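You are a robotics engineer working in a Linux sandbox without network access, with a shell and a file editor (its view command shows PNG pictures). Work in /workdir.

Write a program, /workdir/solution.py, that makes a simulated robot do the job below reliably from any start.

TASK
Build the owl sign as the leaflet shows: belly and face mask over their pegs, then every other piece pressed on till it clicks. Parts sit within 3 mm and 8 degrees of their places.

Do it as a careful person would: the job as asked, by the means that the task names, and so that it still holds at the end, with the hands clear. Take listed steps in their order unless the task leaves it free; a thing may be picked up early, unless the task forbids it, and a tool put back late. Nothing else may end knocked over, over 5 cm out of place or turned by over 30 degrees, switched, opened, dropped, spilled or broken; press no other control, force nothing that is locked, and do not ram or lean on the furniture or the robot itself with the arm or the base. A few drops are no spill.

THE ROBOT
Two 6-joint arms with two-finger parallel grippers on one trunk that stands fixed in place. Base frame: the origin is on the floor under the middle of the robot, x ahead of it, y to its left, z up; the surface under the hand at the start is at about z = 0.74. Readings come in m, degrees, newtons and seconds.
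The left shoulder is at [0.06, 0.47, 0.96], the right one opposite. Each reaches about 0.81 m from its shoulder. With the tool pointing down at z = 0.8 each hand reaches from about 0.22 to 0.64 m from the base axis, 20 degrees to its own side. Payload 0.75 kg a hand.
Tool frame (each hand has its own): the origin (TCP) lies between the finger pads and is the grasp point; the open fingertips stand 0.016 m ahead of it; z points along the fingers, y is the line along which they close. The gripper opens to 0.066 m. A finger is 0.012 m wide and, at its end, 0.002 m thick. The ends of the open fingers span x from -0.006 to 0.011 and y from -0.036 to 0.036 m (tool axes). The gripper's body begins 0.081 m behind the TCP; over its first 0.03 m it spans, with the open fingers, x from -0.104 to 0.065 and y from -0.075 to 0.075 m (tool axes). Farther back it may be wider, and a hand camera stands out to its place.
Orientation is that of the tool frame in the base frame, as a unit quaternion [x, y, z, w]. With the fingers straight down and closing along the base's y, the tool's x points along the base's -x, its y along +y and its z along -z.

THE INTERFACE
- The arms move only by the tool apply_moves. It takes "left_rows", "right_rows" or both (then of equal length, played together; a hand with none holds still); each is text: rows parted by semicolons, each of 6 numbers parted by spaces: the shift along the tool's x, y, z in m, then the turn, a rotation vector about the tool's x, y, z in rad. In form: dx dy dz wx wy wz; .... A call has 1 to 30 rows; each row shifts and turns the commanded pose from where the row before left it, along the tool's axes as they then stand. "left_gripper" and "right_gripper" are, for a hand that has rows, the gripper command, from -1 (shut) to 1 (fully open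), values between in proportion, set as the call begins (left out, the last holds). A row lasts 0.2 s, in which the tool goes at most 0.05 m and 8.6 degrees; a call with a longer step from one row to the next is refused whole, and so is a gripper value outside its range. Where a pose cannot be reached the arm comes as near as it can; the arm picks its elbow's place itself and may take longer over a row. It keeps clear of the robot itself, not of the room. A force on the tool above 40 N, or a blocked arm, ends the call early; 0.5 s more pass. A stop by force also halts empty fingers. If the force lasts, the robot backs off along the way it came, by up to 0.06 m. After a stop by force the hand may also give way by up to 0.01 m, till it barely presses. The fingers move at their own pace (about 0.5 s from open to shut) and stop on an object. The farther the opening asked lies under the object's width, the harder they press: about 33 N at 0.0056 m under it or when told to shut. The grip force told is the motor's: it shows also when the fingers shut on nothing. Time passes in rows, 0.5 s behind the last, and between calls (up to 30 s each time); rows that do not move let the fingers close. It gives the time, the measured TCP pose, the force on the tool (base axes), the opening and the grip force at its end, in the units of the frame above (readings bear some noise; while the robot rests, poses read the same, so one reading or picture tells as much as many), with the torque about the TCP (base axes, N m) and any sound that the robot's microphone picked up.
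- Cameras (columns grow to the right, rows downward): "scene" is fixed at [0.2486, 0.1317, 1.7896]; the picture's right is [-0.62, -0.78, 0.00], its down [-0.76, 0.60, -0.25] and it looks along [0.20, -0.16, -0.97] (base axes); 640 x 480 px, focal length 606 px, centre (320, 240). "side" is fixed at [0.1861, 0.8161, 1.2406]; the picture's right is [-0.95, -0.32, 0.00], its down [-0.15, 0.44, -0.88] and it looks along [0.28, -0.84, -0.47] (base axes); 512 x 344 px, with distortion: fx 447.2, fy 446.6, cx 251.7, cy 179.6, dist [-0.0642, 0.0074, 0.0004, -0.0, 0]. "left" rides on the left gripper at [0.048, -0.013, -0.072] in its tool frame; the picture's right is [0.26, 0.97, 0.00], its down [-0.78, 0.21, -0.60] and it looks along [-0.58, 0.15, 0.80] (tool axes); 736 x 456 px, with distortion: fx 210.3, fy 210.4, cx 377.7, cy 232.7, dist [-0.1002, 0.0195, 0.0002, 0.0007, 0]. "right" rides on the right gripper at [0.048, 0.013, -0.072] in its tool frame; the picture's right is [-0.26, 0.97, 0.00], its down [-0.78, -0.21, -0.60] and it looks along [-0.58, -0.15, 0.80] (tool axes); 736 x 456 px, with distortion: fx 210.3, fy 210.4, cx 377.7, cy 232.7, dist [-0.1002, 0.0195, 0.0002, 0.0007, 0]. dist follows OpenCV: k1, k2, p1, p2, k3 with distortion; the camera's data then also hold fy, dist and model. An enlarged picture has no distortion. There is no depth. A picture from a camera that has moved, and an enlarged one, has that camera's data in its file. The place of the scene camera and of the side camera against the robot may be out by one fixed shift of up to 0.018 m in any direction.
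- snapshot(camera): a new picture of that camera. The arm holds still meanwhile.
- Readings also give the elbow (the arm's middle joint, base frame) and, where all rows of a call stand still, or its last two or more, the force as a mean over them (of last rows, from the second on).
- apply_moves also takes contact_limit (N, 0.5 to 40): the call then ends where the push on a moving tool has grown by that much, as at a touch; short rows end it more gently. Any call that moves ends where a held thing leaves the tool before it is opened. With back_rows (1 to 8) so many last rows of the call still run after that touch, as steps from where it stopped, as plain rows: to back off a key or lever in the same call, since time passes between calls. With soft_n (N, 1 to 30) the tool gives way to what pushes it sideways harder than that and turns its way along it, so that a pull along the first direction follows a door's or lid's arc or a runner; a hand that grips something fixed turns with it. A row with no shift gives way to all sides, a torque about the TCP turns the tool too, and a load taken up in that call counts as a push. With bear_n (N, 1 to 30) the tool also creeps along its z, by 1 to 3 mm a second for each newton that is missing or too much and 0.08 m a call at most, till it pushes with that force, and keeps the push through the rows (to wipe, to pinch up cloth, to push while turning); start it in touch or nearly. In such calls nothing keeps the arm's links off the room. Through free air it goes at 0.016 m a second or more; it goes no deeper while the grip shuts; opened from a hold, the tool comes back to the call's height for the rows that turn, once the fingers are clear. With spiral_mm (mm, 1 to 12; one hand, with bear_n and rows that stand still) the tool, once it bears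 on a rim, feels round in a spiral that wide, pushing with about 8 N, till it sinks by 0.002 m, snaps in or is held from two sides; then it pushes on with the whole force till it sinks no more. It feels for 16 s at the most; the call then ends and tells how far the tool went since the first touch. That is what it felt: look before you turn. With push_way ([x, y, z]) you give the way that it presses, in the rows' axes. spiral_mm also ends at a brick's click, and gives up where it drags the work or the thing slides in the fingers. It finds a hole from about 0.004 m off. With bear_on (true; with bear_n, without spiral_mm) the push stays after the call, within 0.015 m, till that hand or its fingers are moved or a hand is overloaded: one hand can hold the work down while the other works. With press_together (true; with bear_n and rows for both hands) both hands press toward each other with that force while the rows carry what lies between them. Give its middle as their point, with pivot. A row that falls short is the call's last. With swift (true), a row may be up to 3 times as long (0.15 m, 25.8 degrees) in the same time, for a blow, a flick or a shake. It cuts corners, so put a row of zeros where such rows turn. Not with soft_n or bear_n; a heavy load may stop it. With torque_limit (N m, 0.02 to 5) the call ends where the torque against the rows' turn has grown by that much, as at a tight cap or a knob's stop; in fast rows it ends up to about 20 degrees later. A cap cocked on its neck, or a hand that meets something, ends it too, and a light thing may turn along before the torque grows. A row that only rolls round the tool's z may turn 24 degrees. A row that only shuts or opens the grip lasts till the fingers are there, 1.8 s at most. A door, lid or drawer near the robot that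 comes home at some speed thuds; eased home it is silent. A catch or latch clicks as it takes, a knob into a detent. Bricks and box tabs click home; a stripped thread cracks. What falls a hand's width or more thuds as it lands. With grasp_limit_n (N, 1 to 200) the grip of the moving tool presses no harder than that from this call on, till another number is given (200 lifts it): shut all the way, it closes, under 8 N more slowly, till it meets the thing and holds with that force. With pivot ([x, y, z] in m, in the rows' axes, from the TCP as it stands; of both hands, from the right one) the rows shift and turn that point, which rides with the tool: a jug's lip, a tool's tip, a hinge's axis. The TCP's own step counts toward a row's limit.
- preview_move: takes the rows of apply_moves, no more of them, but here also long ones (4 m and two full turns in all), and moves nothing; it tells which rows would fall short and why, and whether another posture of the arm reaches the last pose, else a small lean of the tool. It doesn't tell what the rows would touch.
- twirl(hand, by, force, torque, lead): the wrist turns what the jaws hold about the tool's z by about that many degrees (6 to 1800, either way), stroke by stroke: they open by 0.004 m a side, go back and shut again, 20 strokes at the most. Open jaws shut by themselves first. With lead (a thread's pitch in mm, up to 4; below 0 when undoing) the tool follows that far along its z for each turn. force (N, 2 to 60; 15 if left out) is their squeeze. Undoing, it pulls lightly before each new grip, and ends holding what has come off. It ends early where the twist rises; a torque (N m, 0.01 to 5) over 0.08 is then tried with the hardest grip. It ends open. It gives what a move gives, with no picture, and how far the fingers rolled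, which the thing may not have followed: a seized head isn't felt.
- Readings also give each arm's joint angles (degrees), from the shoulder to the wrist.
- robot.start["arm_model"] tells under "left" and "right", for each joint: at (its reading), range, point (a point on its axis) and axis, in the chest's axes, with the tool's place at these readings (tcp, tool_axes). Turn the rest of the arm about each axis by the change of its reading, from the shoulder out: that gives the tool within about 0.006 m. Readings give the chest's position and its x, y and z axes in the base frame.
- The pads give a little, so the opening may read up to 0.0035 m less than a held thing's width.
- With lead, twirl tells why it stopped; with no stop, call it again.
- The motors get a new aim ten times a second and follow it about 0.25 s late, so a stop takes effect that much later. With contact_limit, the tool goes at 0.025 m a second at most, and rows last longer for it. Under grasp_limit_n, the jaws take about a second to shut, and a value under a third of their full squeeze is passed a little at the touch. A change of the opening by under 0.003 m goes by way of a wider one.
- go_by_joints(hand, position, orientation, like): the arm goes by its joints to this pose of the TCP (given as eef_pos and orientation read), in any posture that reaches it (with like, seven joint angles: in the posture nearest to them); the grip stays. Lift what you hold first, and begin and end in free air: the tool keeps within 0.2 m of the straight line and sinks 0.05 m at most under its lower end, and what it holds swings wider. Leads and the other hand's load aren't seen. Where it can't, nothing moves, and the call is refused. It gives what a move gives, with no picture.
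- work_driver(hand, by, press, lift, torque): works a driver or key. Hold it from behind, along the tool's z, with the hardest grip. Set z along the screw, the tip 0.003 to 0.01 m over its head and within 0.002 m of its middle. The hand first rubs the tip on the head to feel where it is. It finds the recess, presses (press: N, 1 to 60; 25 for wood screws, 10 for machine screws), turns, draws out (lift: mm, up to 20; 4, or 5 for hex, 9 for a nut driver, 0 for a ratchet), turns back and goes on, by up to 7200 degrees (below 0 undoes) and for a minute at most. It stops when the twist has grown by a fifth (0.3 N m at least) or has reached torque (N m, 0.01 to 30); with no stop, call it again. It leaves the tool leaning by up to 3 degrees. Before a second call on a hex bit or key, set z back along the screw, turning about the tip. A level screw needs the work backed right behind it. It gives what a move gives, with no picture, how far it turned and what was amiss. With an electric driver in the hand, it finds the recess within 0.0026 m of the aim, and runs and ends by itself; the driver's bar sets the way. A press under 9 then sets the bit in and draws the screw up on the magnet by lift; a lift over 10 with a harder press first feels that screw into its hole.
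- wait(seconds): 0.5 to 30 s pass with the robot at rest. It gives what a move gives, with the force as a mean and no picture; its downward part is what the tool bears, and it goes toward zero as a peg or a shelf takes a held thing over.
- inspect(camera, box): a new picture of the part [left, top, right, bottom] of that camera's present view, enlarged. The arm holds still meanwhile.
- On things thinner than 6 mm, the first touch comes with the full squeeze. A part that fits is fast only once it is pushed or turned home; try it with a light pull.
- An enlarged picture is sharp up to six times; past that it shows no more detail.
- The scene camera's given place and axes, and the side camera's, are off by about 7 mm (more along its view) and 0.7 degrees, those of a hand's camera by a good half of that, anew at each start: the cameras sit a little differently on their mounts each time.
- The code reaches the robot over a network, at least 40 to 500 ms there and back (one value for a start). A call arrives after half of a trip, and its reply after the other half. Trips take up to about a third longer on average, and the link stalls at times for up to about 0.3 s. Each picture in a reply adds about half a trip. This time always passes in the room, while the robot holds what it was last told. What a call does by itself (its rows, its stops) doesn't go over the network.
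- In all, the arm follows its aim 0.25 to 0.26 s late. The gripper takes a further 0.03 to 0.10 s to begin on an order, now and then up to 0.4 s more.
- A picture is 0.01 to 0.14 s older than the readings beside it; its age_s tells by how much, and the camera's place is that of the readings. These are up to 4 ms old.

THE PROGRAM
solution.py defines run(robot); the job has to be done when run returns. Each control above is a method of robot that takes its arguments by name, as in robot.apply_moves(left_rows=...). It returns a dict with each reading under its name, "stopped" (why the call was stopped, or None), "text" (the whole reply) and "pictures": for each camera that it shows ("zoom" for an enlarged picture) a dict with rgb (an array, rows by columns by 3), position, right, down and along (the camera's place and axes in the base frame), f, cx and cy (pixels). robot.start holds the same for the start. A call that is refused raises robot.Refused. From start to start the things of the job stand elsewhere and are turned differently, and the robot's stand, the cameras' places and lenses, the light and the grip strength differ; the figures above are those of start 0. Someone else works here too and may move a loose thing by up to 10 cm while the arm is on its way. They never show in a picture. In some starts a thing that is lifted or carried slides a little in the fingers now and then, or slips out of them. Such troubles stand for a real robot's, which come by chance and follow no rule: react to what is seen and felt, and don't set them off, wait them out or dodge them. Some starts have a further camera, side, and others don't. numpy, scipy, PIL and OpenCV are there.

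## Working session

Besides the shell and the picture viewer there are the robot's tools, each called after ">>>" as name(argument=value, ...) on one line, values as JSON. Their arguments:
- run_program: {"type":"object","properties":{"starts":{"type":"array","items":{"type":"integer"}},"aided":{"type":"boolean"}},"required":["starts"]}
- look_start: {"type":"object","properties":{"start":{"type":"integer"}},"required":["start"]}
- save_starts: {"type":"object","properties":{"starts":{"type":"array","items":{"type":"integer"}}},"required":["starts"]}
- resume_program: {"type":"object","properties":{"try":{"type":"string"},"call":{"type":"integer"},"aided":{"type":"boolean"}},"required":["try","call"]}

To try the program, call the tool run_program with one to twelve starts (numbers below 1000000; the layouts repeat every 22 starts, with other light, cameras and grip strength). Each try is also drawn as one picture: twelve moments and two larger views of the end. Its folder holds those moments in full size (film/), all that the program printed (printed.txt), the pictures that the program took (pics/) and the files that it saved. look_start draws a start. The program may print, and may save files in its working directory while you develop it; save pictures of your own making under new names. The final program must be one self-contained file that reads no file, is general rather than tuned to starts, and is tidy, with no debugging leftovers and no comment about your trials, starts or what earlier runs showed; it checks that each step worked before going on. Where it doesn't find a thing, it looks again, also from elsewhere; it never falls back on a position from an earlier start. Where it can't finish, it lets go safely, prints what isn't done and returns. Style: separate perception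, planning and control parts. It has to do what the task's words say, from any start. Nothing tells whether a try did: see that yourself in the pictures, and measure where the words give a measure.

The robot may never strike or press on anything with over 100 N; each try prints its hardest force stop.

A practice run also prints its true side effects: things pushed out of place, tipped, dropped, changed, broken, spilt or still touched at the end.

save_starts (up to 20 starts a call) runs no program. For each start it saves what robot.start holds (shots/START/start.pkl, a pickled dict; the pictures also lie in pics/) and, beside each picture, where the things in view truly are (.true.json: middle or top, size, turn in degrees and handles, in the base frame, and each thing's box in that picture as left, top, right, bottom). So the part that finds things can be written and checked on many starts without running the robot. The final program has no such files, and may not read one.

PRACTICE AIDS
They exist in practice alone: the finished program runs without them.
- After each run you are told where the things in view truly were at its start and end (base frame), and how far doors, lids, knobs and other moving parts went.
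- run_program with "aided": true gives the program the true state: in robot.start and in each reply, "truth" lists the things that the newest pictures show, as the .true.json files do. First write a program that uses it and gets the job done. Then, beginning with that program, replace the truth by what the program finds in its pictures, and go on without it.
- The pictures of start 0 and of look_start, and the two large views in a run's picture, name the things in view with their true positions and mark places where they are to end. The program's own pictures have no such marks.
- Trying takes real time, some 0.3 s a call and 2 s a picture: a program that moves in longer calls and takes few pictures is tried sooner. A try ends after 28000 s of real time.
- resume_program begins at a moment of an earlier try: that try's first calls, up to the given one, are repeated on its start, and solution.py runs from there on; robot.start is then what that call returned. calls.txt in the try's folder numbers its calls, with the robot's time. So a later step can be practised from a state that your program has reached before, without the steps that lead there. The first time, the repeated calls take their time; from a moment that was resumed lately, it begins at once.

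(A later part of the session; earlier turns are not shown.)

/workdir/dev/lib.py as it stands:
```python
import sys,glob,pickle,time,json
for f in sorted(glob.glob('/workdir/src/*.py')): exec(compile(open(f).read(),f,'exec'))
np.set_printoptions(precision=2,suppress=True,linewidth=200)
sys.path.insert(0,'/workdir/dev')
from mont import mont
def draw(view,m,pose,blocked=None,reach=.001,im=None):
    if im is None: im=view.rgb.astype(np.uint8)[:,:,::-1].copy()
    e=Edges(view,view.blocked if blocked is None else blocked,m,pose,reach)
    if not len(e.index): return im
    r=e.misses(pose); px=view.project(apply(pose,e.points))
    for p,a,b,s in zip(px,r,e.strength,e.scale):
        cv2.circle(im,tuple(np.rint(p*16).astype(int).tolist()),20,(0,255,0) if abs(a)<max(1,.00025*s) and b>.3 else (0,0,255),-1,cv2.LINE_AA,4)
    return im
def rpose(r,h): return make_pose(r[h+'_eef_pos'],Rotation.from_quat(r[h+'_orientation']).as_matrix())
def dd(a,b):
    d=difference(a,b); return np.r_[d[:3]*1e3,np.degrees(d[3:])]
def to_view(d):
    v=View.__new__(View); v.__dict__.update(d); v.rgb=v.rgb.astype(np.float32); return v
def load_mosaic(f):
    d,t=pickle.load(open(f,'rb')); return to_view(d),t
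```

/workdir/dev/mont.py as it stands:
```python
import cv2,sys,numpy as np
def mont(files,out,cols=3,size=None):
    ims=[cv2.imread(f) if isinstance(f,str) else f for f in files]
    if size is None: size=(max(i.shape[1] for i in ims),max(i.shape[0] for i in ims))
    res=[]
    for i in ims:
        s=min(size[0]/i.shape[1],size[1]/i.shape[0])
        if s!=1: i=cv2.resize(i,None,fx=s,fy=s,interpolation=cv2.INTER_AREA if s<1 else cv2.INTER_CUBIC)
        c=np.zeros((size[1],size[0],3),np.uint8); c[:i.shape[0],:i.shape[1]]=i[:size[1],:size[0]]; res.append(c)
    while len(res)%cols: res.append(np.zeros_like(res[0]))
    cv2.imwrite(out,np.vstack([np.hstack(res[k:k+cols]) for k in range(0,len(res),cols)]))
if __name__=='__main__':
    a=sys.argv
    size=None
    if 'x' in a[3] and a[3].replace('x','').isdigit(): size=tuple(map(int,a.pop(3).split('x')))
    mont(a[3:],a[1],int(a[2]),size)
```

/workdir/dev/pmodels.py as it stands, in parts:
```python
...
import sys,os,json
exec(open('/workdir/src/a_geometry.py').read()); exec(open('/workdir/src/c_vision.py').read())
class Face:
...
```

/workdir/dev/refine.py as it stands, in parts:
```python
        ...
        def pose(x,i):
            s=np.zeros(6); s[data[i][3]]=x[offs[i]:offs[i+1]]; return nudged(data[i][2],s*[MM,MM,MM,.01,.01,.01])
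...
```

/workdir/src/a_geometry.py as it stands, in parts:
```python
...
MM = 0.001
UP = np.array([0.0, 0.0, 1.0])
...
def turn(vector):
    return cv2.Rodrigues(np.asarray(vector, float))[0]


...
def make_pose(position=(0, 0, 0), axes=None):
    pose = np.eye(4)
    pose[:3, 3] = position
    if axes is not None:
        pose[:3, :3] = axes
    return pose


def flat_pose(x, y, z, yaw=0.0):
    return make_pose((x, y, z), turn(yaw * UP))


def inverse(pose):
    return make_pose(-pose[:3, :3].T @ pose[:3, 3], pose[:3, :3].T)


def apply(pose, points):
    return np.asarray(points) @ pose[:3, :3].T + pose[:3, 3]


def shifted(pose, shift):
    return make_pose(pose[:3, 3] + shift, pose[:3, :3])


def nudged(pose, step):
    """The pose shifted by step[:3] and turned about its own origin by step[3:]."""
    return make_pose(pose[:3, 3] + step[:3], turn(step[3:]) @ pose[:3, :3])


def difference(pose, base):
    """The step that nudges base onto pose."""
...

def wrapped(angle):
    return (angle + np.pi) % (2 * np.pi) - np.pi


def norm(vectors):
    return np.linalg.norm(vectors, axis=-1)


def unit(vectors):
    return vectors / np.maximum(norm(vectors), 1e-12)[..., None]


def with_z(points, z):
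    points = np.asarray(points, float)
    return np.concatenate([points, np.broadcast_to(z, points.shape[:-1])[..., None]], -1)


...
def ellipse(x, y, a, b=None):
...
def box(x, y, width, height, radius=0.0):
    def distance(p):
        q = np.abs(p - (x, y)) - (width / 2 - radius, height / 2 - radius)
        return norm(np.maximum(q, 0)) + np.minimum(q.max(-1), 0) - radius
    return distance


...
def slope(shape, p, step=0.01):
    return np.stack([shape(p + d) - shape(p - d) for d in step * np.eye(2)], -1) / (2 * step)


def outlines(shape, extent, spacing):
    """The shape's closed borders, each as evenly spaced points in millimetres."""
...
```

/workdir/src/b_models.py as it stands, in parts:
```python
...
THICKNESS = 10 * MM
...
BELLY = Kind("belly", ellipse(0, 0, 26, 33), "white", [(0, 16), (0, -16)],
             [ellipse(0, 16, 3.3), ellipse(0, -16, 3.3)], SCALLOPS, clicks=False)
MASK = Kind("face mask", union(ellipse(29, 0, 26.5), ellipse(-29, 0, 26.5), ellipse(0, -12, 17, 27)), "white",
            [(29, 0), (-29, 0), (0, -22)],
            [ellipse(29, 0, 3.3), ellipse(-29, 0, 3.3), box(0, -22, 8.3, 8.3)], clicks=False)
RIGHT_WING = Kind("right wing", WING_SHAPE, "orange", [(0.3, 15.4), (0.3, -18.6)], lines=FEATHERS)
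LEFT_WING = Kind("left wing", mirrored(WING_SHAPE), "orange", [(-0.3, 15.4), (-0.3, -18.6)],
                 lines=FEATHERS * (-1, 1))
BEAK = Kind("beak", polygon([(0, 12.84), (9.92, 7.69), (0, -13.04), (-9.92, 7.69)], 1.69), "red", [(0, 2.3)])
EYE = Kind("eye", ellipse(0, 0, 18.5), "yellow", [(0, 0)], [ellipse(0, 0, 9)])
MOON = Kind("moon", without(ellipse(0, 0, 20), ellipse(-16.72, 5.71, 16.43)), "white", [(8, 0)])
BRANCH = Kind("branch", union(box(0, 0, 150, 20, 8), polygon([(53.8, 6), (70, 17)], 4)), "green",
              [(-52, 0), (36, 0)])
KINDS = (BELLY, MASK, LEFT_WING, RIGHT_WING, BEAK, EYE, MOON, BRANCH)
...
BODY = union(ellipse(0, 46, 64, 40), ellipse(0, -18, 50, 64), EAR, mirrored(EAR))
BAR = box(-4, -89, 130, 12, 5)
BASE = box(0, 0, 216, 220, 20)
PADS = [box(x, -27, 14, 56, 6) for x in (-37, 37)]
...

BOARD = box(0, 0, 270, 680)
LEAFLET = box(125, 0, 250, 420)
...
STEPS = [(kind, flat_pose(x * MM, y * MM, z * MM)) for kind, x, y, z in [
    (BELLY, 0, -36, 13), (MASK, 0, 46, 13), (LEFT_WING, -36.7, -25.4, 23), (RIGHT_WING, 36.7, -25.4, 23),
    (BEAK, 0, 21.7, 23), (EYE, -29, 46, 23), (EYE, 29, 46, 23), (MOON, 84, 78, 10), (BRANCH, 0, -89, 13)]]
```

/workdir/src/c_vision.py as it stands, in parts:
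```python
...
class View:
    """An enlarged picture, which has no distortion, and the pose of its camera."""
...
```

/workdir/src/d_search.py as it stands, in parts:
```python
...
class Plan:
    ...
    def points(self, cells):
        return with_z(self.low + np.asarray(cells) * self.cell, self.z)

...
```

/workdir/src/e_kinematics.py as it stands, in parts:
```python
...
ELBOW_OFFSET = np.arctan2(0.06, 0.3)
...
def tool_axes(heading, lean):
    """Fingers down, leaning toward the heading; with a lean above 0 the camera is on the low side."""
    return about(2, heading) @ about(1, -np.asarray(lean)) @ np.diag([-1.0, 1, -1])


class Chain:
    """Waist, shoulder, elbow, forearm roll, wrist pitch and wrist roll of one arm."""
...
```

```bash
cd /workdir && python3 - <<'EOF'
s=open('src/b_models.py').read()
s=s.replace('''BOARD = box(''','''PEGS = [(ellipse(x, y, 3), top) for x, y, top in
        [(-29, 46, 21), (29, 46, 21), (0, -20, 11), (0, -52, 11), (-37, -10, 21), (-37, -44, 21), (37, -10, 21),
         (37, -44, 21), (-52, -89, 11), (36, -89, 11)]] + [(box(0, 24, 8, 8), 21), (box(92, 78, 8, 8), 8)]
BOARD = box(''')
s+='''

def prism(shape, extent, bottom, top, spacing=3.0):
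    ring = outlines(shape, extent, spacing)[0]
    return np.stack([with_z(ring, float(bottom)), with_z(ring, float(top))]) * MM


def slab(x, y, bottom, top):
    ring = [(x[0], y[0]), (x[1], y[0]), (x[1], y[1]), (x[0], y[1])]
    return np.stack([with_z(ring, bottom), with_z(ring, top)]) * MM


PLAQUE_LAYERS = [prism(BASE, 115, -10, 0, 8), prism(BODY, 115, 0, 3), prism(BAR, 115, 0, 3)]
PLAQUE_STUDS = ([prism(pad, 60, 3, 13) for pad in PADS]
                + [prism(peg, 100, 13 if top > 20 and abs(peg(np.zeros(2))) < 56 and False else 0, top)
                   for peg, top in PEGS])
BOARD_THICKNESS = 9 * MM
BOARD_SLAB = slab((-135, 135), (-340, 340), -9.0, 0.0)
LEAFLET_SLAB = slab((0, 250), (-215, 215), 0.0, 270.0)

# The gripper in the tool frame. Each finger is a wedge whose end is a short edge along x.
FULL_OPENING = 0.066
TIP = np.array([3, 0, 16]) * MM
TIP_HALF_WIDTH = 5 * MM
FINGER_SECTIONS = [((16, -2, 8, 0, 2), (-40, -21, 20, 4, 25)), ((-38, -21, 20, 4, 27), (-58, -21, 24, 4, 30)),
                   ((-58, -30, 10, 4, 40), (-70, -60, 10, 4, 60))]
HAND_BLOCKS = [slab((-104, 65), (-75, 75), -81.0, -111.0), slab((35, 62), (-30, 30), -62.0, -81.0),
               slab((-60, 60), (-60, 60), -111.0, -240.0)]


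def finger_solids(opening):
    return [np.array([[(x, side * (opening / 2 / MM + y), z) for x, y in ((x0, y0), (x1, y0), (x1, y1), (x0, y1))]
                      for z, x0, x1, y0, y1 in section]) * MM for section in FINGER_SECTIONS for side in (-1, 1)]
'''
s=s.replace('''                + [prism(peg, 100, 13 if top > 20 and abs(peg(np.zeros(2))) < 56 and False else 0, top)
                   for peg, top in PEGS])''','''                + [prism(peg, 100, 0, top) for peg, top in PEGS])''').replace("PLAQUE_STUDS = ([prism(pad, 60, 3, 13) for pad in PADS]\n                + [prism(peg, 100, 0, top) for peg, top in PEGS])","PLAQUE_STUDS = [prism(pad, 60, 3, 13) for pad in PADS] + [prism(peg, 100, 0, top) for peg, top in PEGS]")
open('src/b_models.py','w').write(s)
s=open('src/a_geometry.py').read()
s=s.replace('''def inverse(pose):
    return make_pose(-pose[:3, :3].T @ pose[:3, 3], pose[:3, :3].T)


def apply(pose, points):
    return np.asarray(points) @ pose[:3, :3].T + pose[:3, 3]


def shifted(pose, shift):
    return make_pose(pose[:3, 3] + shift, pose[:3, :3])
''','''def inverse(pose):
    return np.linalg.inv(pose)


def apply(pose, points):
    return np.asarray(points) @ pose[:3, :3].T + pose[:3, 3]


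def apply_each(poses, points):
    """The points as carried by each of the poses."""
    return points @ np.swapaxes(poses[..., :3, :3], -1, -2) + poses[..., None, :3, 3]


def shifted(poses, shift):
    poses = np.array(poses)
    poses[..., :3, 3] += shift
    return poses
''')
s=s.replace('''def wrapped(''','''def angle_between(a, b):
    return np.arccos(np.clip(np.sum(unit(a) * unit(b), -1), -1, 1))


def wrapped(''')
open('src/a_geometry.py','w').write(s)
EOF
cat >> src/e_kinematics.py <<'EOF'

    def strain(self, poses):
        """A cost that grows as poses near the arm's bounds; it is infinite for those beyond."""
        joints = np.degrees(self.joints(poses))
        bend, roll, pitch = joints[..., 2] - np.degrees(ELBOW_OFFSET), np.abs(joints[..., 3]), joints[..., 4]
        margin = np.minimum(joints - np.degrees(self.limits[:, 0]), np.degrees(self.limits[:, 1]) - joints).min(-1)
        cost = (np.maximum(50 - bend, 0) / 22) ** 2 + (np.maximum(32 - pitch, 0) / 12) ** 2 + (roll / 70) ** 2
        cost += (np.maximum(18 - margin, 0) / 10) ** 2
        return np.where((bend > 18) & (pitch > 14) & (roll < 105) & (margin > 7), cost, np.inf)
EOF
cat > src/f_world.py <<'EOF'


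# ----------------------------------------------------------------------------
# Planning: what is known of the table
# ----------------------------------------------------------------------------

class Piece:
    def __init__(self, kind, pose):
        self.kind, self.pose = kind, pose

    @property
    def middle(self):
        return apply(self.pose, self.kind.middle)

    def solid(self):
        return self.kind.solid(self.pose)


class World:
    """The poses of the things on the table, and which of the leaflet's steps are done."""

    def __init__(self, plaque, board, leaflet):
        self.plaque, self.board, self.leaflet = plaque, board, leaflet
        self.table = board[2, 3] - BOARD_THICKNESS
        self.loose, self.done = [], []

    def standing(self, without=None):
        """The solids that may hide edges from a camera."""
        return ([apply(self.plaque, stud) for stud in PLAQUE_STUDS]
                + [kind.solid(self.plaque @ place) for kind, place in self.done]
                + [piece.solid() for piece in self.loose if piece is not without])

    def relief(self, without=None):
        ground = [apply(self.board, BOARD_SLAB), apply(self.leaflet, LEAFLET_SLAB)]
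        ground += [apply(self.plaque, layer) for layer in PLAQUE_LAYERS]
        return Relief(self.table, ground + self.standing(without))


class Relief:
    """The height of whatever stands on the table, on a millimetre grid."""

    LOW, HIGH = np.array([0.05, -0.75]), np.array([0.95, 0.75])

    def __init__(self, table, solids):
        self.heights = np.full(((self.HIGH - self.LOW) / MM).astype(int)[::-1], table, np.float32)
        for rings in solids:
            cells = self.cells(rings)
            corner, (width, height) = cells.min((0, 1)), np.ptp(cells, axis=(0, 1)) + 1
            covered = np.zeros((height, width), np.uint8)
            for ring in cells - corner:
                cv2.fillPoly(covered, [ring], 1)
            top = rings[np.argmax(rings[..., 2].mean(1))]
            a, b, c = np.linalg.lstsq(with_z((top[:, :2] - self.LOW) / MM - corner, 1.0), top[:, 2], rcond=None)[0]
            plane = np.clip(a * np.arange(width) + b * np.arange(height)[:, None] + c, table, rings[..., 2].max())
            patch = self.heights[corner[1]:corner[1] + height, corner[0]:corner[0] + width]
            np.maximum(patch, plane * covered, out=patch)

    def cells(self, points):
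        return np.clip(np.rint((points[..., :2] - self.LOW) / MM), 0,
                       np.array(self.heights.shape[::-1]) - 1).astype(np.int32)

    def at(self, points):
        cells = self.cells(points)
        return self.heights[cells[..., 1], cells[..., 0]]

    def widened(self, margin):
        wider = copy.copy(self)
        wider.heights = cv2.dilate(self.heights, np.ones((2 * round(margin / MM) + 1,) * 2, np.uint8))
        return wider

    def clearance(self, points):
        """How far the lowest of each set of points lies over what is under it."""
        return np.min(points[..., 2] - self.at(points), -1)
EOF
cat > src/g_planner.py <<'EOF'


# ----------------------------------------------------------------------------
# Planning: grasps, places to put a piece down, pressing poses and paths
# ----------------------------------------------------------------------------

def surface_points(rings, fractions, per_side):
    """Points on the walls of a four-sided solid."""
    levels = rings[0] + np.reshape(fractions, (-1, 1, 1)) * (rings[1] - rings[0])
    steps = np.arange(per_side)[:, None, None, None] / per_side
    return (levels + steps * (np.roll(levels, 1, 1) - levels)).reshape(-1, 3)


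FINGER_POINTS = np.vstack([surface_points(rings, [0, 0.06, 0.15, 0.3, 0.55, 1], 2) for rings in finger_solids(0)[:2]])
FINGER_SIDES = np.repeat([[0, -0.5, 0], [0, 0.5, 0]], len(FINGER_POINTS) // 2, 0)
HAND_POINTS = np.vstack([surface_points(rings, [0, 1], 5 if rank == 0 else 2) for rank, rings in enumerate(HAND_BLOCKS)])


def finger_points(openings):
    return FINGER_POINTS + np.asarray(openings)[..., None, None] * FINGER_SIDES


# For each kind: where the fingertips' middle may go in mm, the direction of closing in degrees, and a cost.
GRIPS = {
    BELLY: [((0, 0), angle, abs(angle) / 40) for angle in (-24, -12, 0, 12, 24)],
    MASK: [((29 * side, 0), 90 + side * angle, max(0, abs(angle - 12) - 15) / 20)
           for side in (-1, 1) for angle in (-6, 3, 12, 21, 30, 38)],
    RIGHT_WING: [((-0.5, y), 0, abs(y - 6) / 12) for y in (-2, 6, 11)],
    LEFT_WING: [((0.5, y), 0, abs(y - 6) / 12) for y in (-2, 6, 11)],
    BEAK: [((-0.9 * side, 3.2), -25.6 * side, 0) for side in (-1, 1)] + [((0, 7.2), 0, 0.4), ((0, 0), 90, 1.0)],
    EYE: [((0, 0), angle, 0) for angle in range(0, 180, 15)],
    MOON: [((9, -3.1), 161.1, 0)] + [((0, 0), 71.1 + angle, 0.3 + abs(angle) / 20) for angle in (-10, 0, 10)],
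    BRANCH: [((x, 0), 90, (x / 55) ** 2) for x in (-60, -45, -30, -15, 0, 15, 30, 40)],
}
LEANS = np.radians(np.arange(-40, 46, 5))
FINGER_ROOM = 5 * MM
REGRASP_COST = 3.0


def tool_at(tip, axes):
    """The tool's pose with the middle of its fingertips at this point."""
    return make_pose(tip - axes @ TIP, axes)


class Grasps:
    """All ways to hold a kind of piece: the tool's pose in the piece's frame, the width held and a cost."""

    def __init__(self, kind):
        poses, widths, costs = [], [], []
        lowest = (4 if kind is BELLY else 2) * MM - THICKNESS
        for point, angle, cost in GRIPS[kind]:
            frame = flat_pose(*np.multiply(point, MM), 0, np.radians(angle - 90))
            ring = apply(inverse(frame), kind.ring)
            span = ring[np.abs(ring[:, 0]) < TIP_HALF_WIDTH, 1]
            for heading, lean in itertools.product((0, np.pi), LEANS):
                height = lowest + (0.8 if kind is BELLY else 1) * TIP_HALF_WIDTH * abs(np.sin(lean))
                poses.append(frame @ tool_at((0, (span.max() + span.min()) / 2, height), tool_axes(heading, lean)))
                widths.append(np.ptp(span))
                costs.append(cost + 0.5 * (lean / 0.5) ** 2)
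        self.poses, self.widths, self.costs = np.array(poses), np.array(widths), np.array(costs)


GRASPS = {kind: Grasps(kind) for kind in KINDS}


def opening_for(width):
    return np.minimum(width + 2 * FINGER_ROOM, FULL_OPENING)


def release_height(kind):
    """How far over its seat a piece may be let go."""
    return {BELLY: 4 * MM, MASK: 5 * MM}.get(kind, 2 * MM)


class Pick:
    """A planned grasp: which arm, the tool's pose, the width it closes on, and the cost of the whole step."""

    def __init__(self, cost=np.inf, arm=None, pose=None, width=0.0):
        self.cost, self.arm, self.pose, self.width = cost, arm, pose, width


class Planner:
    """Chooses how to bring one piece to its place, given the table as it is."""

    def __init__(self, world, arms, piece, place):
        self.world, self.arms, self.piece, self.kind = world, arms, piece, piece.kind
        self.goal = world.plaque @ place
        self.relief = world.relief(without=piece)
        self.near, self.far = self.relief.widened(2 * MM), self.relief.widened(8 * MM)
        self.grasps = GRASPS[self.kind]

    def hand_cost(self, arm, poses):
        """The cost of the arm's posture and of the room left under the hand."""
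        cost = np.maximum(arm.strain(poses), arm.strain(shifted(poses, 0.04 * UP)))
        usable = np.isfinite(cost)
        room = self.far.clearance(apply_each(poses[usable], HAND_POINTS))
        cost[usable] += np.where(room > 3 * MM, (np.maximum(0.02 - room, 0) / 0.012) ** 2, np.inf)
        return cost

    def sight_cost(self, arm, poses, normal):
        slant = angle_between(poses[..., :3, :3] @ (arm.mount[:3, 3] - TIP), normal)
        return np.where(slant < np.radians(73), (np.maximum(slant - 0.6, 0) / 0.5) ** 2, np.inf)

    def placing_cost(self, arm, grasps, widths):
        poses = shifted(self.goal @ grasps, release_height(self.kind) * UP)
        dip = -self.relief.clearance(apply_each(poses, finger_points(widths + 3 * MM)))
        close = -self.near.clearance(apply_each(poses, finger_points(widths + 3 * MM)))
        cost = np.where(dip < 3 * MM, np.maximum(dip, 0) / MM + 0.15 * np.maximum(close, 0) / MM, np.inf)
        return cost + self.hand_cost(arm, poses) + 1.5 * self.sight_cost(arm, poses, UP)

    def picking(self, arm):
        """For each grasp, the tool's best pose at the piece as it lies, and its cost."""
        grasps, normal = self.grasps, self.piece.pose[:3, 2]
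        fingers = finger_points(opening_for(grasps.widths))
        best_cost, best_poses = np.full(len(grasps.costs), np.inf), self.piece.pose @ grasps.poses
        for step in (0, -4.5 * MM, 4.5 * MM):
            poses = self.piece.pose @ grasps.poses
            rolls = np.cross(poses[:, :3, 1], normal) * np.arcsin(step / grasps.widths)[:, None]
            tips = apply_each(poses, TIP[None])[:, 0] + abs(step) / 2 * normal
            poses[:, :3, :3] = Rotation.from_rotvec(rolls).as_matrix() @ poses[:, :3, :3]
            poses[:, :3, 3] = tips - poses[:, :3, :3] @ TIP
            rise = np.maximum(1.5 * MM - self.near.clearance(apply_each(poses, fingers)), 0)
            poses = shifted(poses, rise[:, None] * UP)
            cost = np.where(rise + abs(step) < 5 * MM, (rise / MM) ** 2 / 6 + abs(step) / MM / 3, np.inf)
            cost += grasps.costs + self.hand_cost(arm, poses) + 0.5 * self.sight_cost(arm, poses, normal)
            better = cost < best_cost
            best_cost[better], best_poses[better] = cost[better], poses[better]
        return best_poses, best_cost

    @functools.cached_property
    def onward_costs(self):
        return {arm: self.placing_cost(arm, self.grasps.poses, self.grasps.widths) for arm in self.arms}

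    @functools.cached_property
    def rests(self):
        """Free, flat places for the piece to lie, and the cost of going on from each."""
        grid = np.stack(np.meshgrid(np.arange(0.27, 0.64, 0.03), np.arange(-0.42, 0.43, 0.04)), -1).reshape(-1, 2)
        spots = with_z(grid, self.relief.at(grid) + THICKNESS)
        spots = spots[spots[:, 2] < self.world.board[2, 3] + THICKNESS + MM]
        turns = np.array([flat_pose(0, 0, 0, yaw) @ make_pose(-self.kind.middle) for yaw in np.arange(12) * np.pi / 6])
        poses = np.concatenate([shifted(turns, spot) for spot in spots])
        ring = self.kind.ring[::3]
        around = np.vstack([ring + margin * unit(with_z(slope(self.kind.shape, ring[:, :2] / MM), 0.0))
                            for margin in (-8 * MM, 0, 8 * MM, 16 * MM, 24 * MM)])
        heights = self.relief.at(apply_each(poses, around)) - poses[:, None, 2, 3] + THICKNESS
        poses = poses[(heights.max(1) < MM) & (heights[:, :3 * len(ring)].min(1) > -MM)]
        cost = np.full(len(poses), np.inf)
        for arm, onward in self.onward_costs.items():
            total = onward + self.grasps.costs
            for index in np.argsort(total)[:10]:
                if np.isfinite(total[index]):
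                    cost = np.minimum(cost, total[index] + self.hand_cost(arm, poses @ self.grasps.poses[index]))
        cost += 2 * (norm(poses[:, :2, 3] - self.piece.pose[:2, 3]) + norm(poses[:, :2, 3] - self.goal[:2, 3]))
        order = np.argsort(cost)[:400]
        return poses[order], cost[order]

    def best_rest(self, arm, grasp):
        """The best place to lay the piece down when it is held like this, and the cost from there on."""
        poses, onward = self.rests
        cost = onward + self.hand_cost(arm, poses @ grasp)
        return (cost.min(), poses[np.argmin(cost)]) if len(cost) else (np.inf, None)

    def pick(self, favourite=None):
        """The best grasp, for bringing the piece straight to its place or by way of a rest."""
        options, best = [], Pick()
        for arm in self.arms:
            poses, cost = self.picking(arm)
            if favourite is not None:
                turning = angle_between(poses[:, :3, 0], favourite.pose[:3, 0])
                cost += np.minimum(2 * turning, 1.5) if arm is favourite.arm else 3
            options.append((arm, poses, cost))
            total = cost + self.onward_costs[arm]
            index = np.argmin(total)
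            if total[index] < best.cost:
                best = Pick(total[index], arm, poses[index], self.grasps.widths[index])
        for arm, poses, cost in options:
            for index in np.argsort(cost)[:12]:
                if cost[index] + REGRASP_COST < best.cost:
                    total = cost[index] + REGRASP_COST + self.best_rest(arm, self.grasps.poses[index])[0]
                    if total < best.cost:
                        best = Pick(total, arm, poses[index], self.grasps.widths[index])
        return best
EOF
sed -i '1s/.*/import copy\nimport functools\nimport itertools/' src/a_geometry.py
cat > dev/t13.py <<'EOF'
exec(open('/workdir/dev/lib.py').read())
class FakeArm:
    def __init__(s,S,h):
        s.side=h; s.chain=Chain(S['arm_model'][h],S['chest position']); s.mount=inverse(rpose(S,h))@View(S['pictures'][h]).given_pose; s.strain=s.chain.strain
def truth_world(n):
    T={}
    for cam in ('scene','side','left','right'):
        for t in json.load(open(f'/workdir/shots/{n}/pics/000_{cam}.true.json'))['things']: T[(t['name'],tuple(t['centre']))]=t
    T=list(T.values()); g=lambda s:[t for t in T if s in t['name']]
    p,b=g('plaque')[0],g('board')[0]; lf=g('leaflet')
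    W=World(flat_pose(*p['centre'][:2],.759,np.radians(p['yaw'])),flat_pose(*b['centre'][:2],.749,np.radians(b['yaw']+90)),flat_pose(lf[0]['centre'][0]-.085,lf[0]['centre'][1],.74,0) if lf else flat_pose(b['centre'][0]+.23,0,.74))
    for k in KINDS:
        for t in g(k.name):
            c=np.array(t['centre']); loc=apply(inverse(W.board),c); out=np.array([np.sign(loc[0]),0,0]) if abs(loc[0])-.135>abs(loc[1])-.34 else np.array([0,np.sign(loc[1]),0])
            R=turn(np.cross(UP,W.board[:3,:3]@out)*np.radians(t['tilt'] if t['tilt']<80 else 0))@turn(UP*np.radians(t['yaw']))
            W.loose.append(Piece(k,make_pose(c-R@np.r_[(k.ring.min(0)+k.ring.max(0))[:2]/2,-.005],R)))
    return W
if __name__=='__main__':
  for n in (map(int,sys.argv[1:]) if len(sys.argv)>1 else range(22)):
    S=pickle.load(open(f'shots/{n}/start.pkl','rb')); arms=[FakeArm(S,h) for h in('left','right')]; W=truth_world(n); s=''; t0=time.time()
    for k,place in STEPS:
        c=[p for p in W.loose if p.kind is k]
        if not c: continue
        P=Planner(W,arms,c[0],place); b=P.pick()
        if b.arm is None: s+=f"**{k.name[:6]} NONE pick{min(P.picking(a)[1].min() for a in arms):.0f} place{min(v.min() for v in P.onward_costs.values()):.0f}** "
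        else:
            G=inverse(c[0].pose)@b.pose; direct=P.placing_cost(b.arm,G[None],np.array([b.width]))[0]
            s+=f"{k.name[:3]}:{b.arm.side[0]}{b.cost:.0f}{'' if direct<b.cost else 'R'}({np.degrees(np.arcsin(-G[2,0])):.0f}) "
        W.loose.remove(c[0]); W.done.append((k,place))
    print(n,s,f'{time.time()-t0:.1f}s')
EOF
python3 dev/t13.py
```

```text
0 bel:l2(-0) fac:l0(-5) lef:l2(-5) rig:r0R(-0) bea:r0(-10) eye:r0(-20) eye:r0(-10) **moon NONE pick0 place0** bra:r0(-5)  1.1s
1 bel:l11R(45) fac:l4R(-0) lef:l4R(-0) rig:r0(-5) bea:r5R(-25) eye:r0(-20) eye:r0(-10) moo:r2(-30) bra:r0(-5)  1.8s
2 bel:l1(-15) fac:l5R(5) lef:l0(-10) rig:r1(-20) bea:r1(-30) eye:r3(-40) eye:r5R(-0) moo:l5R(10) bra:r5R(-20)  2.1s
3 bel:l3(-30) fac:l7R(-0) lef:l2(-30) rig:r0(-20) bea:r1(-30) eye:r4(-40) eye:r5R(-15) moo:l9R(-30) bra:r5R(-25)  1.8s
4 bel:l5(-35) fac:l0(-15) lef:l4(-30) rig:r2(-35) bea:r1(-20) eye:r0(-20) eye:r4(-25) moo:l6R(-20) bra:r2(-10)  1.5s
5 bel:l3(-0) fac:l5R(-25) lef:l0R(-0) rig:r4R(-5) bea:l3R(-10) eye:r4R(-15) eye:r3(-35) moo:l7R(-0) bra:r1(-20)  1.5s
6 bel:l6(-25) fac:l4R(-5) lef:l4R(-0) rig:r0R(-0) bea:r0(-20) eye:r0(-20) eye:r6R(-40) **moon NONE pickinf place0** bra:r2(-5)  1.5s
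7 bel:l6(-35) fac:l0(-15) lef:l2(-30) rig:r4(-40) bea:r2(-30) eye:r3(-35) eye:r5R(-0) moo:l3(-30) bra:r0(-10)  1.1s
8 bel:l1R(-15) fac:l6R(-25) lef:l0(-10) rig:r2(-15) bea:l11R(45) eye:r5(-40) eye:r1(-30) moo:l6R(-0) bra:r1(-5)  1.2s
9 bel:l4R(-0) fac:l1(-25) **left w NONE pickinf place0** rig:r0(-0) bea:r0(-15) eye:r0R(-0) **eye NONE pickinf place0** moo:l0(10) bra:r0(10)  0.8s
10 bel:l2R(-0) fac:l0(-0) lef:l6R(-35) **right  NONE pickinf place0** bea:r1(-30) eye:r1(-25) eye:r1(-35) moo:l7R(-35) bra:r0(5)  1.1s
11 bel:l3(-15) fac:l6R(-15) lef:l1(-25) rig:r1(-25) bea:r2(-35) eye:r5R(-0) eye:r2(-30) moo:l6R(-0) bra:r2(-10)  1.1s
12 bel:l3(-25) **face m NONE pickinf place0** lef:l1(-20) rig:r2(-0) bea:r2(-20) eye:r13R(45) eye:r4R(-20) moo:l5R(-0) bra:r0(-5)  1.0s
13 bel:l3(-20) fac:l2(-35) lef:l2(-35) rig:r4(-30) bea:l1(-30) eye:r5R(-0) eye:r0(-20) moo:l2(-30) bra:r5R(10)  1.2s
14 bel:l1(-15) fac:l3(-25) lef:l0(-10) rig:r1(-15) bea:r5R(-0) eye:r9R(-35) eye:r1(-30) **moon NONE pickinf place0** bra:r2(-5)  1.0s
15 bel:l6R(-0) **face m NONE pickinf place0** lef:l3(-40) rig:r0R(-0) bea:r6R(-30) eye:r6R(-30) eye:r0(-5) moo:l4R(-0) bra:r0R(-0)  1.4s
16 bel:l1(-15) fac:l1(-30) lef:l0(-10) rig:r2(-15) bea:r5R(10) eye:r4R(-0) eye:r1(-35) moo:l10R(-30) bra:r0(-10)  1.1s
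17 **belly NONE pickinf place2** fac:l4(-30) lef:l1(-20) rig:r0(-10) bea:r3R(-5) eye:r0(5) eye:r1(-10) moo:l1(-15) bra:r4R(-5)  0.8s
18 bel:l2(-25) fac:l8R(10) lef:r4R(-0) rig:r3(-30) bea:r5R(-15) eye:r5R(-0) eye:r3(-40) moo:l9R(5) **branch NONE pickinf place0**  1.3s
19 bel:l5(-30) **face m NONE pickinf place1** lef:l2(-35) rig:r0(-20) bea:r1(-35) eye:r7(40) eye:r2(-30) moo:l7R(5) bra:r0(-10)  1.0s
20 bel:l3(5) fac:l3(-25) lef:l0(5) rig:r1(-20) bea:r2(20) eye:r6R(-35) eye:r2(-25) moo:l0(-10) bra:r0R(-0)  0.7s
21 bel:l1(-10) fac:l1(-25) lef:l1(-15) rig:r2(-20) bea:r5R(-15) eye:r4(-40) eye:r3(-30) moo:l5R(-0) **branch NONE pickinf place0**  0.9s
```

```bash
cd /workdir && ls -la . src dev runs | head -120
```

```text
.:
total 64
drwxr-xr-x  9 agent agent  4096 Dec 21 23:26 .
drwxr-xr-x 22 root  root   4096 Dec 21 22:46 ..
drwxr-xr-x  2 agent agent  4096 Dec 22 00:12 dev
drwxr-xr-x  2 agent agent  4096 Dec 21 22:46 pics
drwxr-xr-x 31 agent agent  4096 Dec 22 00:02 runs
drwxr-xr-x 24 agent agent  4096 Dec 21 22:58 shots
-rw-r--r--  1 agent agent 22023 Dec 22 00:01 solution.py
drwxr-xr-x  2 agent agent  4096 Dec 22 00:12 src
drwxr-xr-x  3 agent agent  4096 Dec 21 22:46 start0
drwxr-xr-x  2 agent agent  4096 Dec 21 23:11 view

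dev:
total 164
drwxr-xr-x 2 agent agent  4096 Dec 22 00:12 .
drwxr-xr-x 9 agent agent  4096 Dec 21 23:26 ..
-rw-r--r-- 1 agent agent  1013 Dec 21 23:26 colours.py
-rw-r--r-- 1 agent agent   768 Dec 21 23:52 exp5.py
-rw-r--r-- 1 agent agent   409 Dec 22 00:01 exp6.py
-rw-r--r-- 1 agent agent  1758 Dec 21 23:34 exp_base.py
-rw-r--r-- 1 agent agent 26993 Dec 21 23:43 hand.pkl
-rw-r--r-- 1 agent agent  1895 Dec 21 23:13 kin0.py
-rw-r--r-- 1 agent agent  1082 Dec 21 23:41 lay.py
-rw-r--r-- 1 agent agent  2720 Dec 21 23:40 leaf.py
-rw-r--r-- 1 agent agent  1097 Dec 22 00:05 lib.py
-rw-r--r-- 1 agent agent   854 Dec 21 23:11 mont.py
-rw-r--r-- 1 agent agent   834 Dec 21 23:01 overview.py
-rw-r--r-- 1 agent agent  2561 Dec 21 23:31 par.json
-rw-r--r-- 1 agent agent  1969 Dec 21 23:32 pegs.py
-rw-r--r-- 1 agent agent   715 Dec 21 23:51 plot.py
-rw-r--r-- 1 agent agent  4268 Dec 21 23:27 pmodels.py
-rw-r--r-- 1 agent agent  1411 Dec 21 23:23 rect.py
-rw-r--r-- 1 agent agent  1115 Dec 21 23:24 rect2.py
-rw-r--r-- 1 agent agent  4912 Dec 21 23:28 refine.py
-rw-r--r-- 1 agent agent  1432 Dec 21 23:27 t1.py
-rw-r--r-- 1 agent agent   410 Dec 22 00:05 t10.py
-rw-r--r-- 1 agent agent  1294 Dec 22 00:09 t11.py
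-rw-r--r-- 1 agent agent  1333 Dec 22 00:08 t12.py
-rw-r--r-- 1 agent agent  2149 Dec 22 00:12 t13.py
-rw-r--r-- 1 agent agent  1365 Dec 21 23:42 t2.py
-rw-r--r-- 1 agent agent  1226 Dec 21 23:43 t3.py
-rw-r--r-- 1 agent agent  1533 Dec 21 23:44 t4.py
-rw-r--r-- 1 agent agent  1740 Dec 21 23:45 t5.py
-rw-r--r-- 1 agent agent  1011 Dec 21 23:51 t6.py
-rw-r--r-- 1 agent agent   906 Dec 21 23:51 t7.py
-rw-r--r-- 1 agent agent   865 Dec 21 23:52 t8.py
-rw-r--r-- 1 agent agent   410 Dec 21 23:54 t9.py

runs:
total 124
drwxr-xr-x 31 agent agent 4096 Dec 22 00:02 .
drwxr-xr-x  9 agent agent 4096 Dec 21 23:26 ..
drwxr-xr-x  3 agent agent 4096 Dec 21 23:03 003_start5
drwxr-xr-x  4 agent agent 4096 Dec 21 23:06 004_start6
drwxr-xr-x  4 agent agent 4096 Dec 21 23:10 005_start7
drwxr-xr-x  4 agent agent 4096 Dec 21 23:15 006_start2
drwxr-xr-x  4 agent agent 4096 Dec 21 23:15 006_start3
drwxr-xr-x  4 agent agent 4096 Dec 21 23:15 006_start4
drwxr-xr-x  4 agent agent 4096 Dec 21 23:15 006_start8
drwxr-xr-x  4 agent agent 4096 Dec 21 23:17 007_start0
drwxr-xr-x  4 agent agent 4096 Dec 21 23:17 007_start10
drwxr-xr-x  4 agent agent 4096 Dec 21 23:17 007_start17
drwxr-xr-x  4 agent agent 4096 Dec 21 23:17 007_start20
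drwxr-xr-x  4 agent agent 4096 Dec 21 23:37 008_start0
drwxr-xr-x  4 agent agent 4096 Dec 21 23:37 008_start1
drwxr-xr-x  4 agent agent 4096 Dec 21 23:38 008_start21
drwxr-xr-x  4 agent agent 4096 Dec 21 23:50 009_start0
drwxr-xr-x  4 agent agent 4096 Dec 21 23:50 009_start21
drwxr-xr-x  4 agent agent 4096 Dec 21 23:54 010_start21
drwxr-xr-x  4 agent agent 4096 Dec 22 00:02 011_start221
drwxr-xr-x  4 agent agent 4096 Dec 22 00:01 011_start222
drwxr-xr-x  4 agent agent 4096 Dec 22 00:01 011_start223
drwxr-xr-x  4 agent agent 4096 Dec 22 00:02 011_start224
drwxr-xr-x  4 agent agent 4096 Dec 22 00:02 011_start225
drwxr-xr-x  4 agent agent 4096 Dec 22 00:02 011_start226
drwxr-xr-x  4 agent agent 4096 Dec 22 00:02 011_start228
drwxr-xr-x  4 agent agent 4096 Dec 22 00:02 011_start229
drwxr-xr-x  4 agent agent 4096 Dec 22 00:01 011_start233
drwxr-xr-x  4 agent agent 4096 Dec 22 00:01 011_start237
drwxr-xr-x  4 agent agent 4096 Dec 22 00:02 011_start238
drwxr-xr-x  4 agent agent 4096 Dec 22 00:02 011_start239

src:
total 72
drwxr-xr-x 2 agent agent 4096 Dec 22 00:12 .
drwxr-xr-x 9 agent agent 4096 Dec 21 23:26 ..
-rw-r--r-- 1 agent agent 5400 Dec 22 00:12 a_geometry.py
-rw-r--r-- 1 agent agent 7197 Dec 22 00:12 b_models.py
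-rw-r--r-- 1 agent agent 9311 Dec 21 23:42 c_vision.py
-rw-r--r-- 1 agent agent 2707 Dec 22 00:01 d_cameras.py
-rw-r--r-- 1 agent agent 9681 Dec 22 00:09 d_search.py
-rw-r--r-- 1 agent agent 3617 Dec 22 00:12 e_kinematics.py
-rw-r--r-- 1 agent agent 3052 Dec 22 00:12 f_world.py
-rw-r--r-- 1 agent agent 9671 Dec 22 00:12 g_planner.py
```

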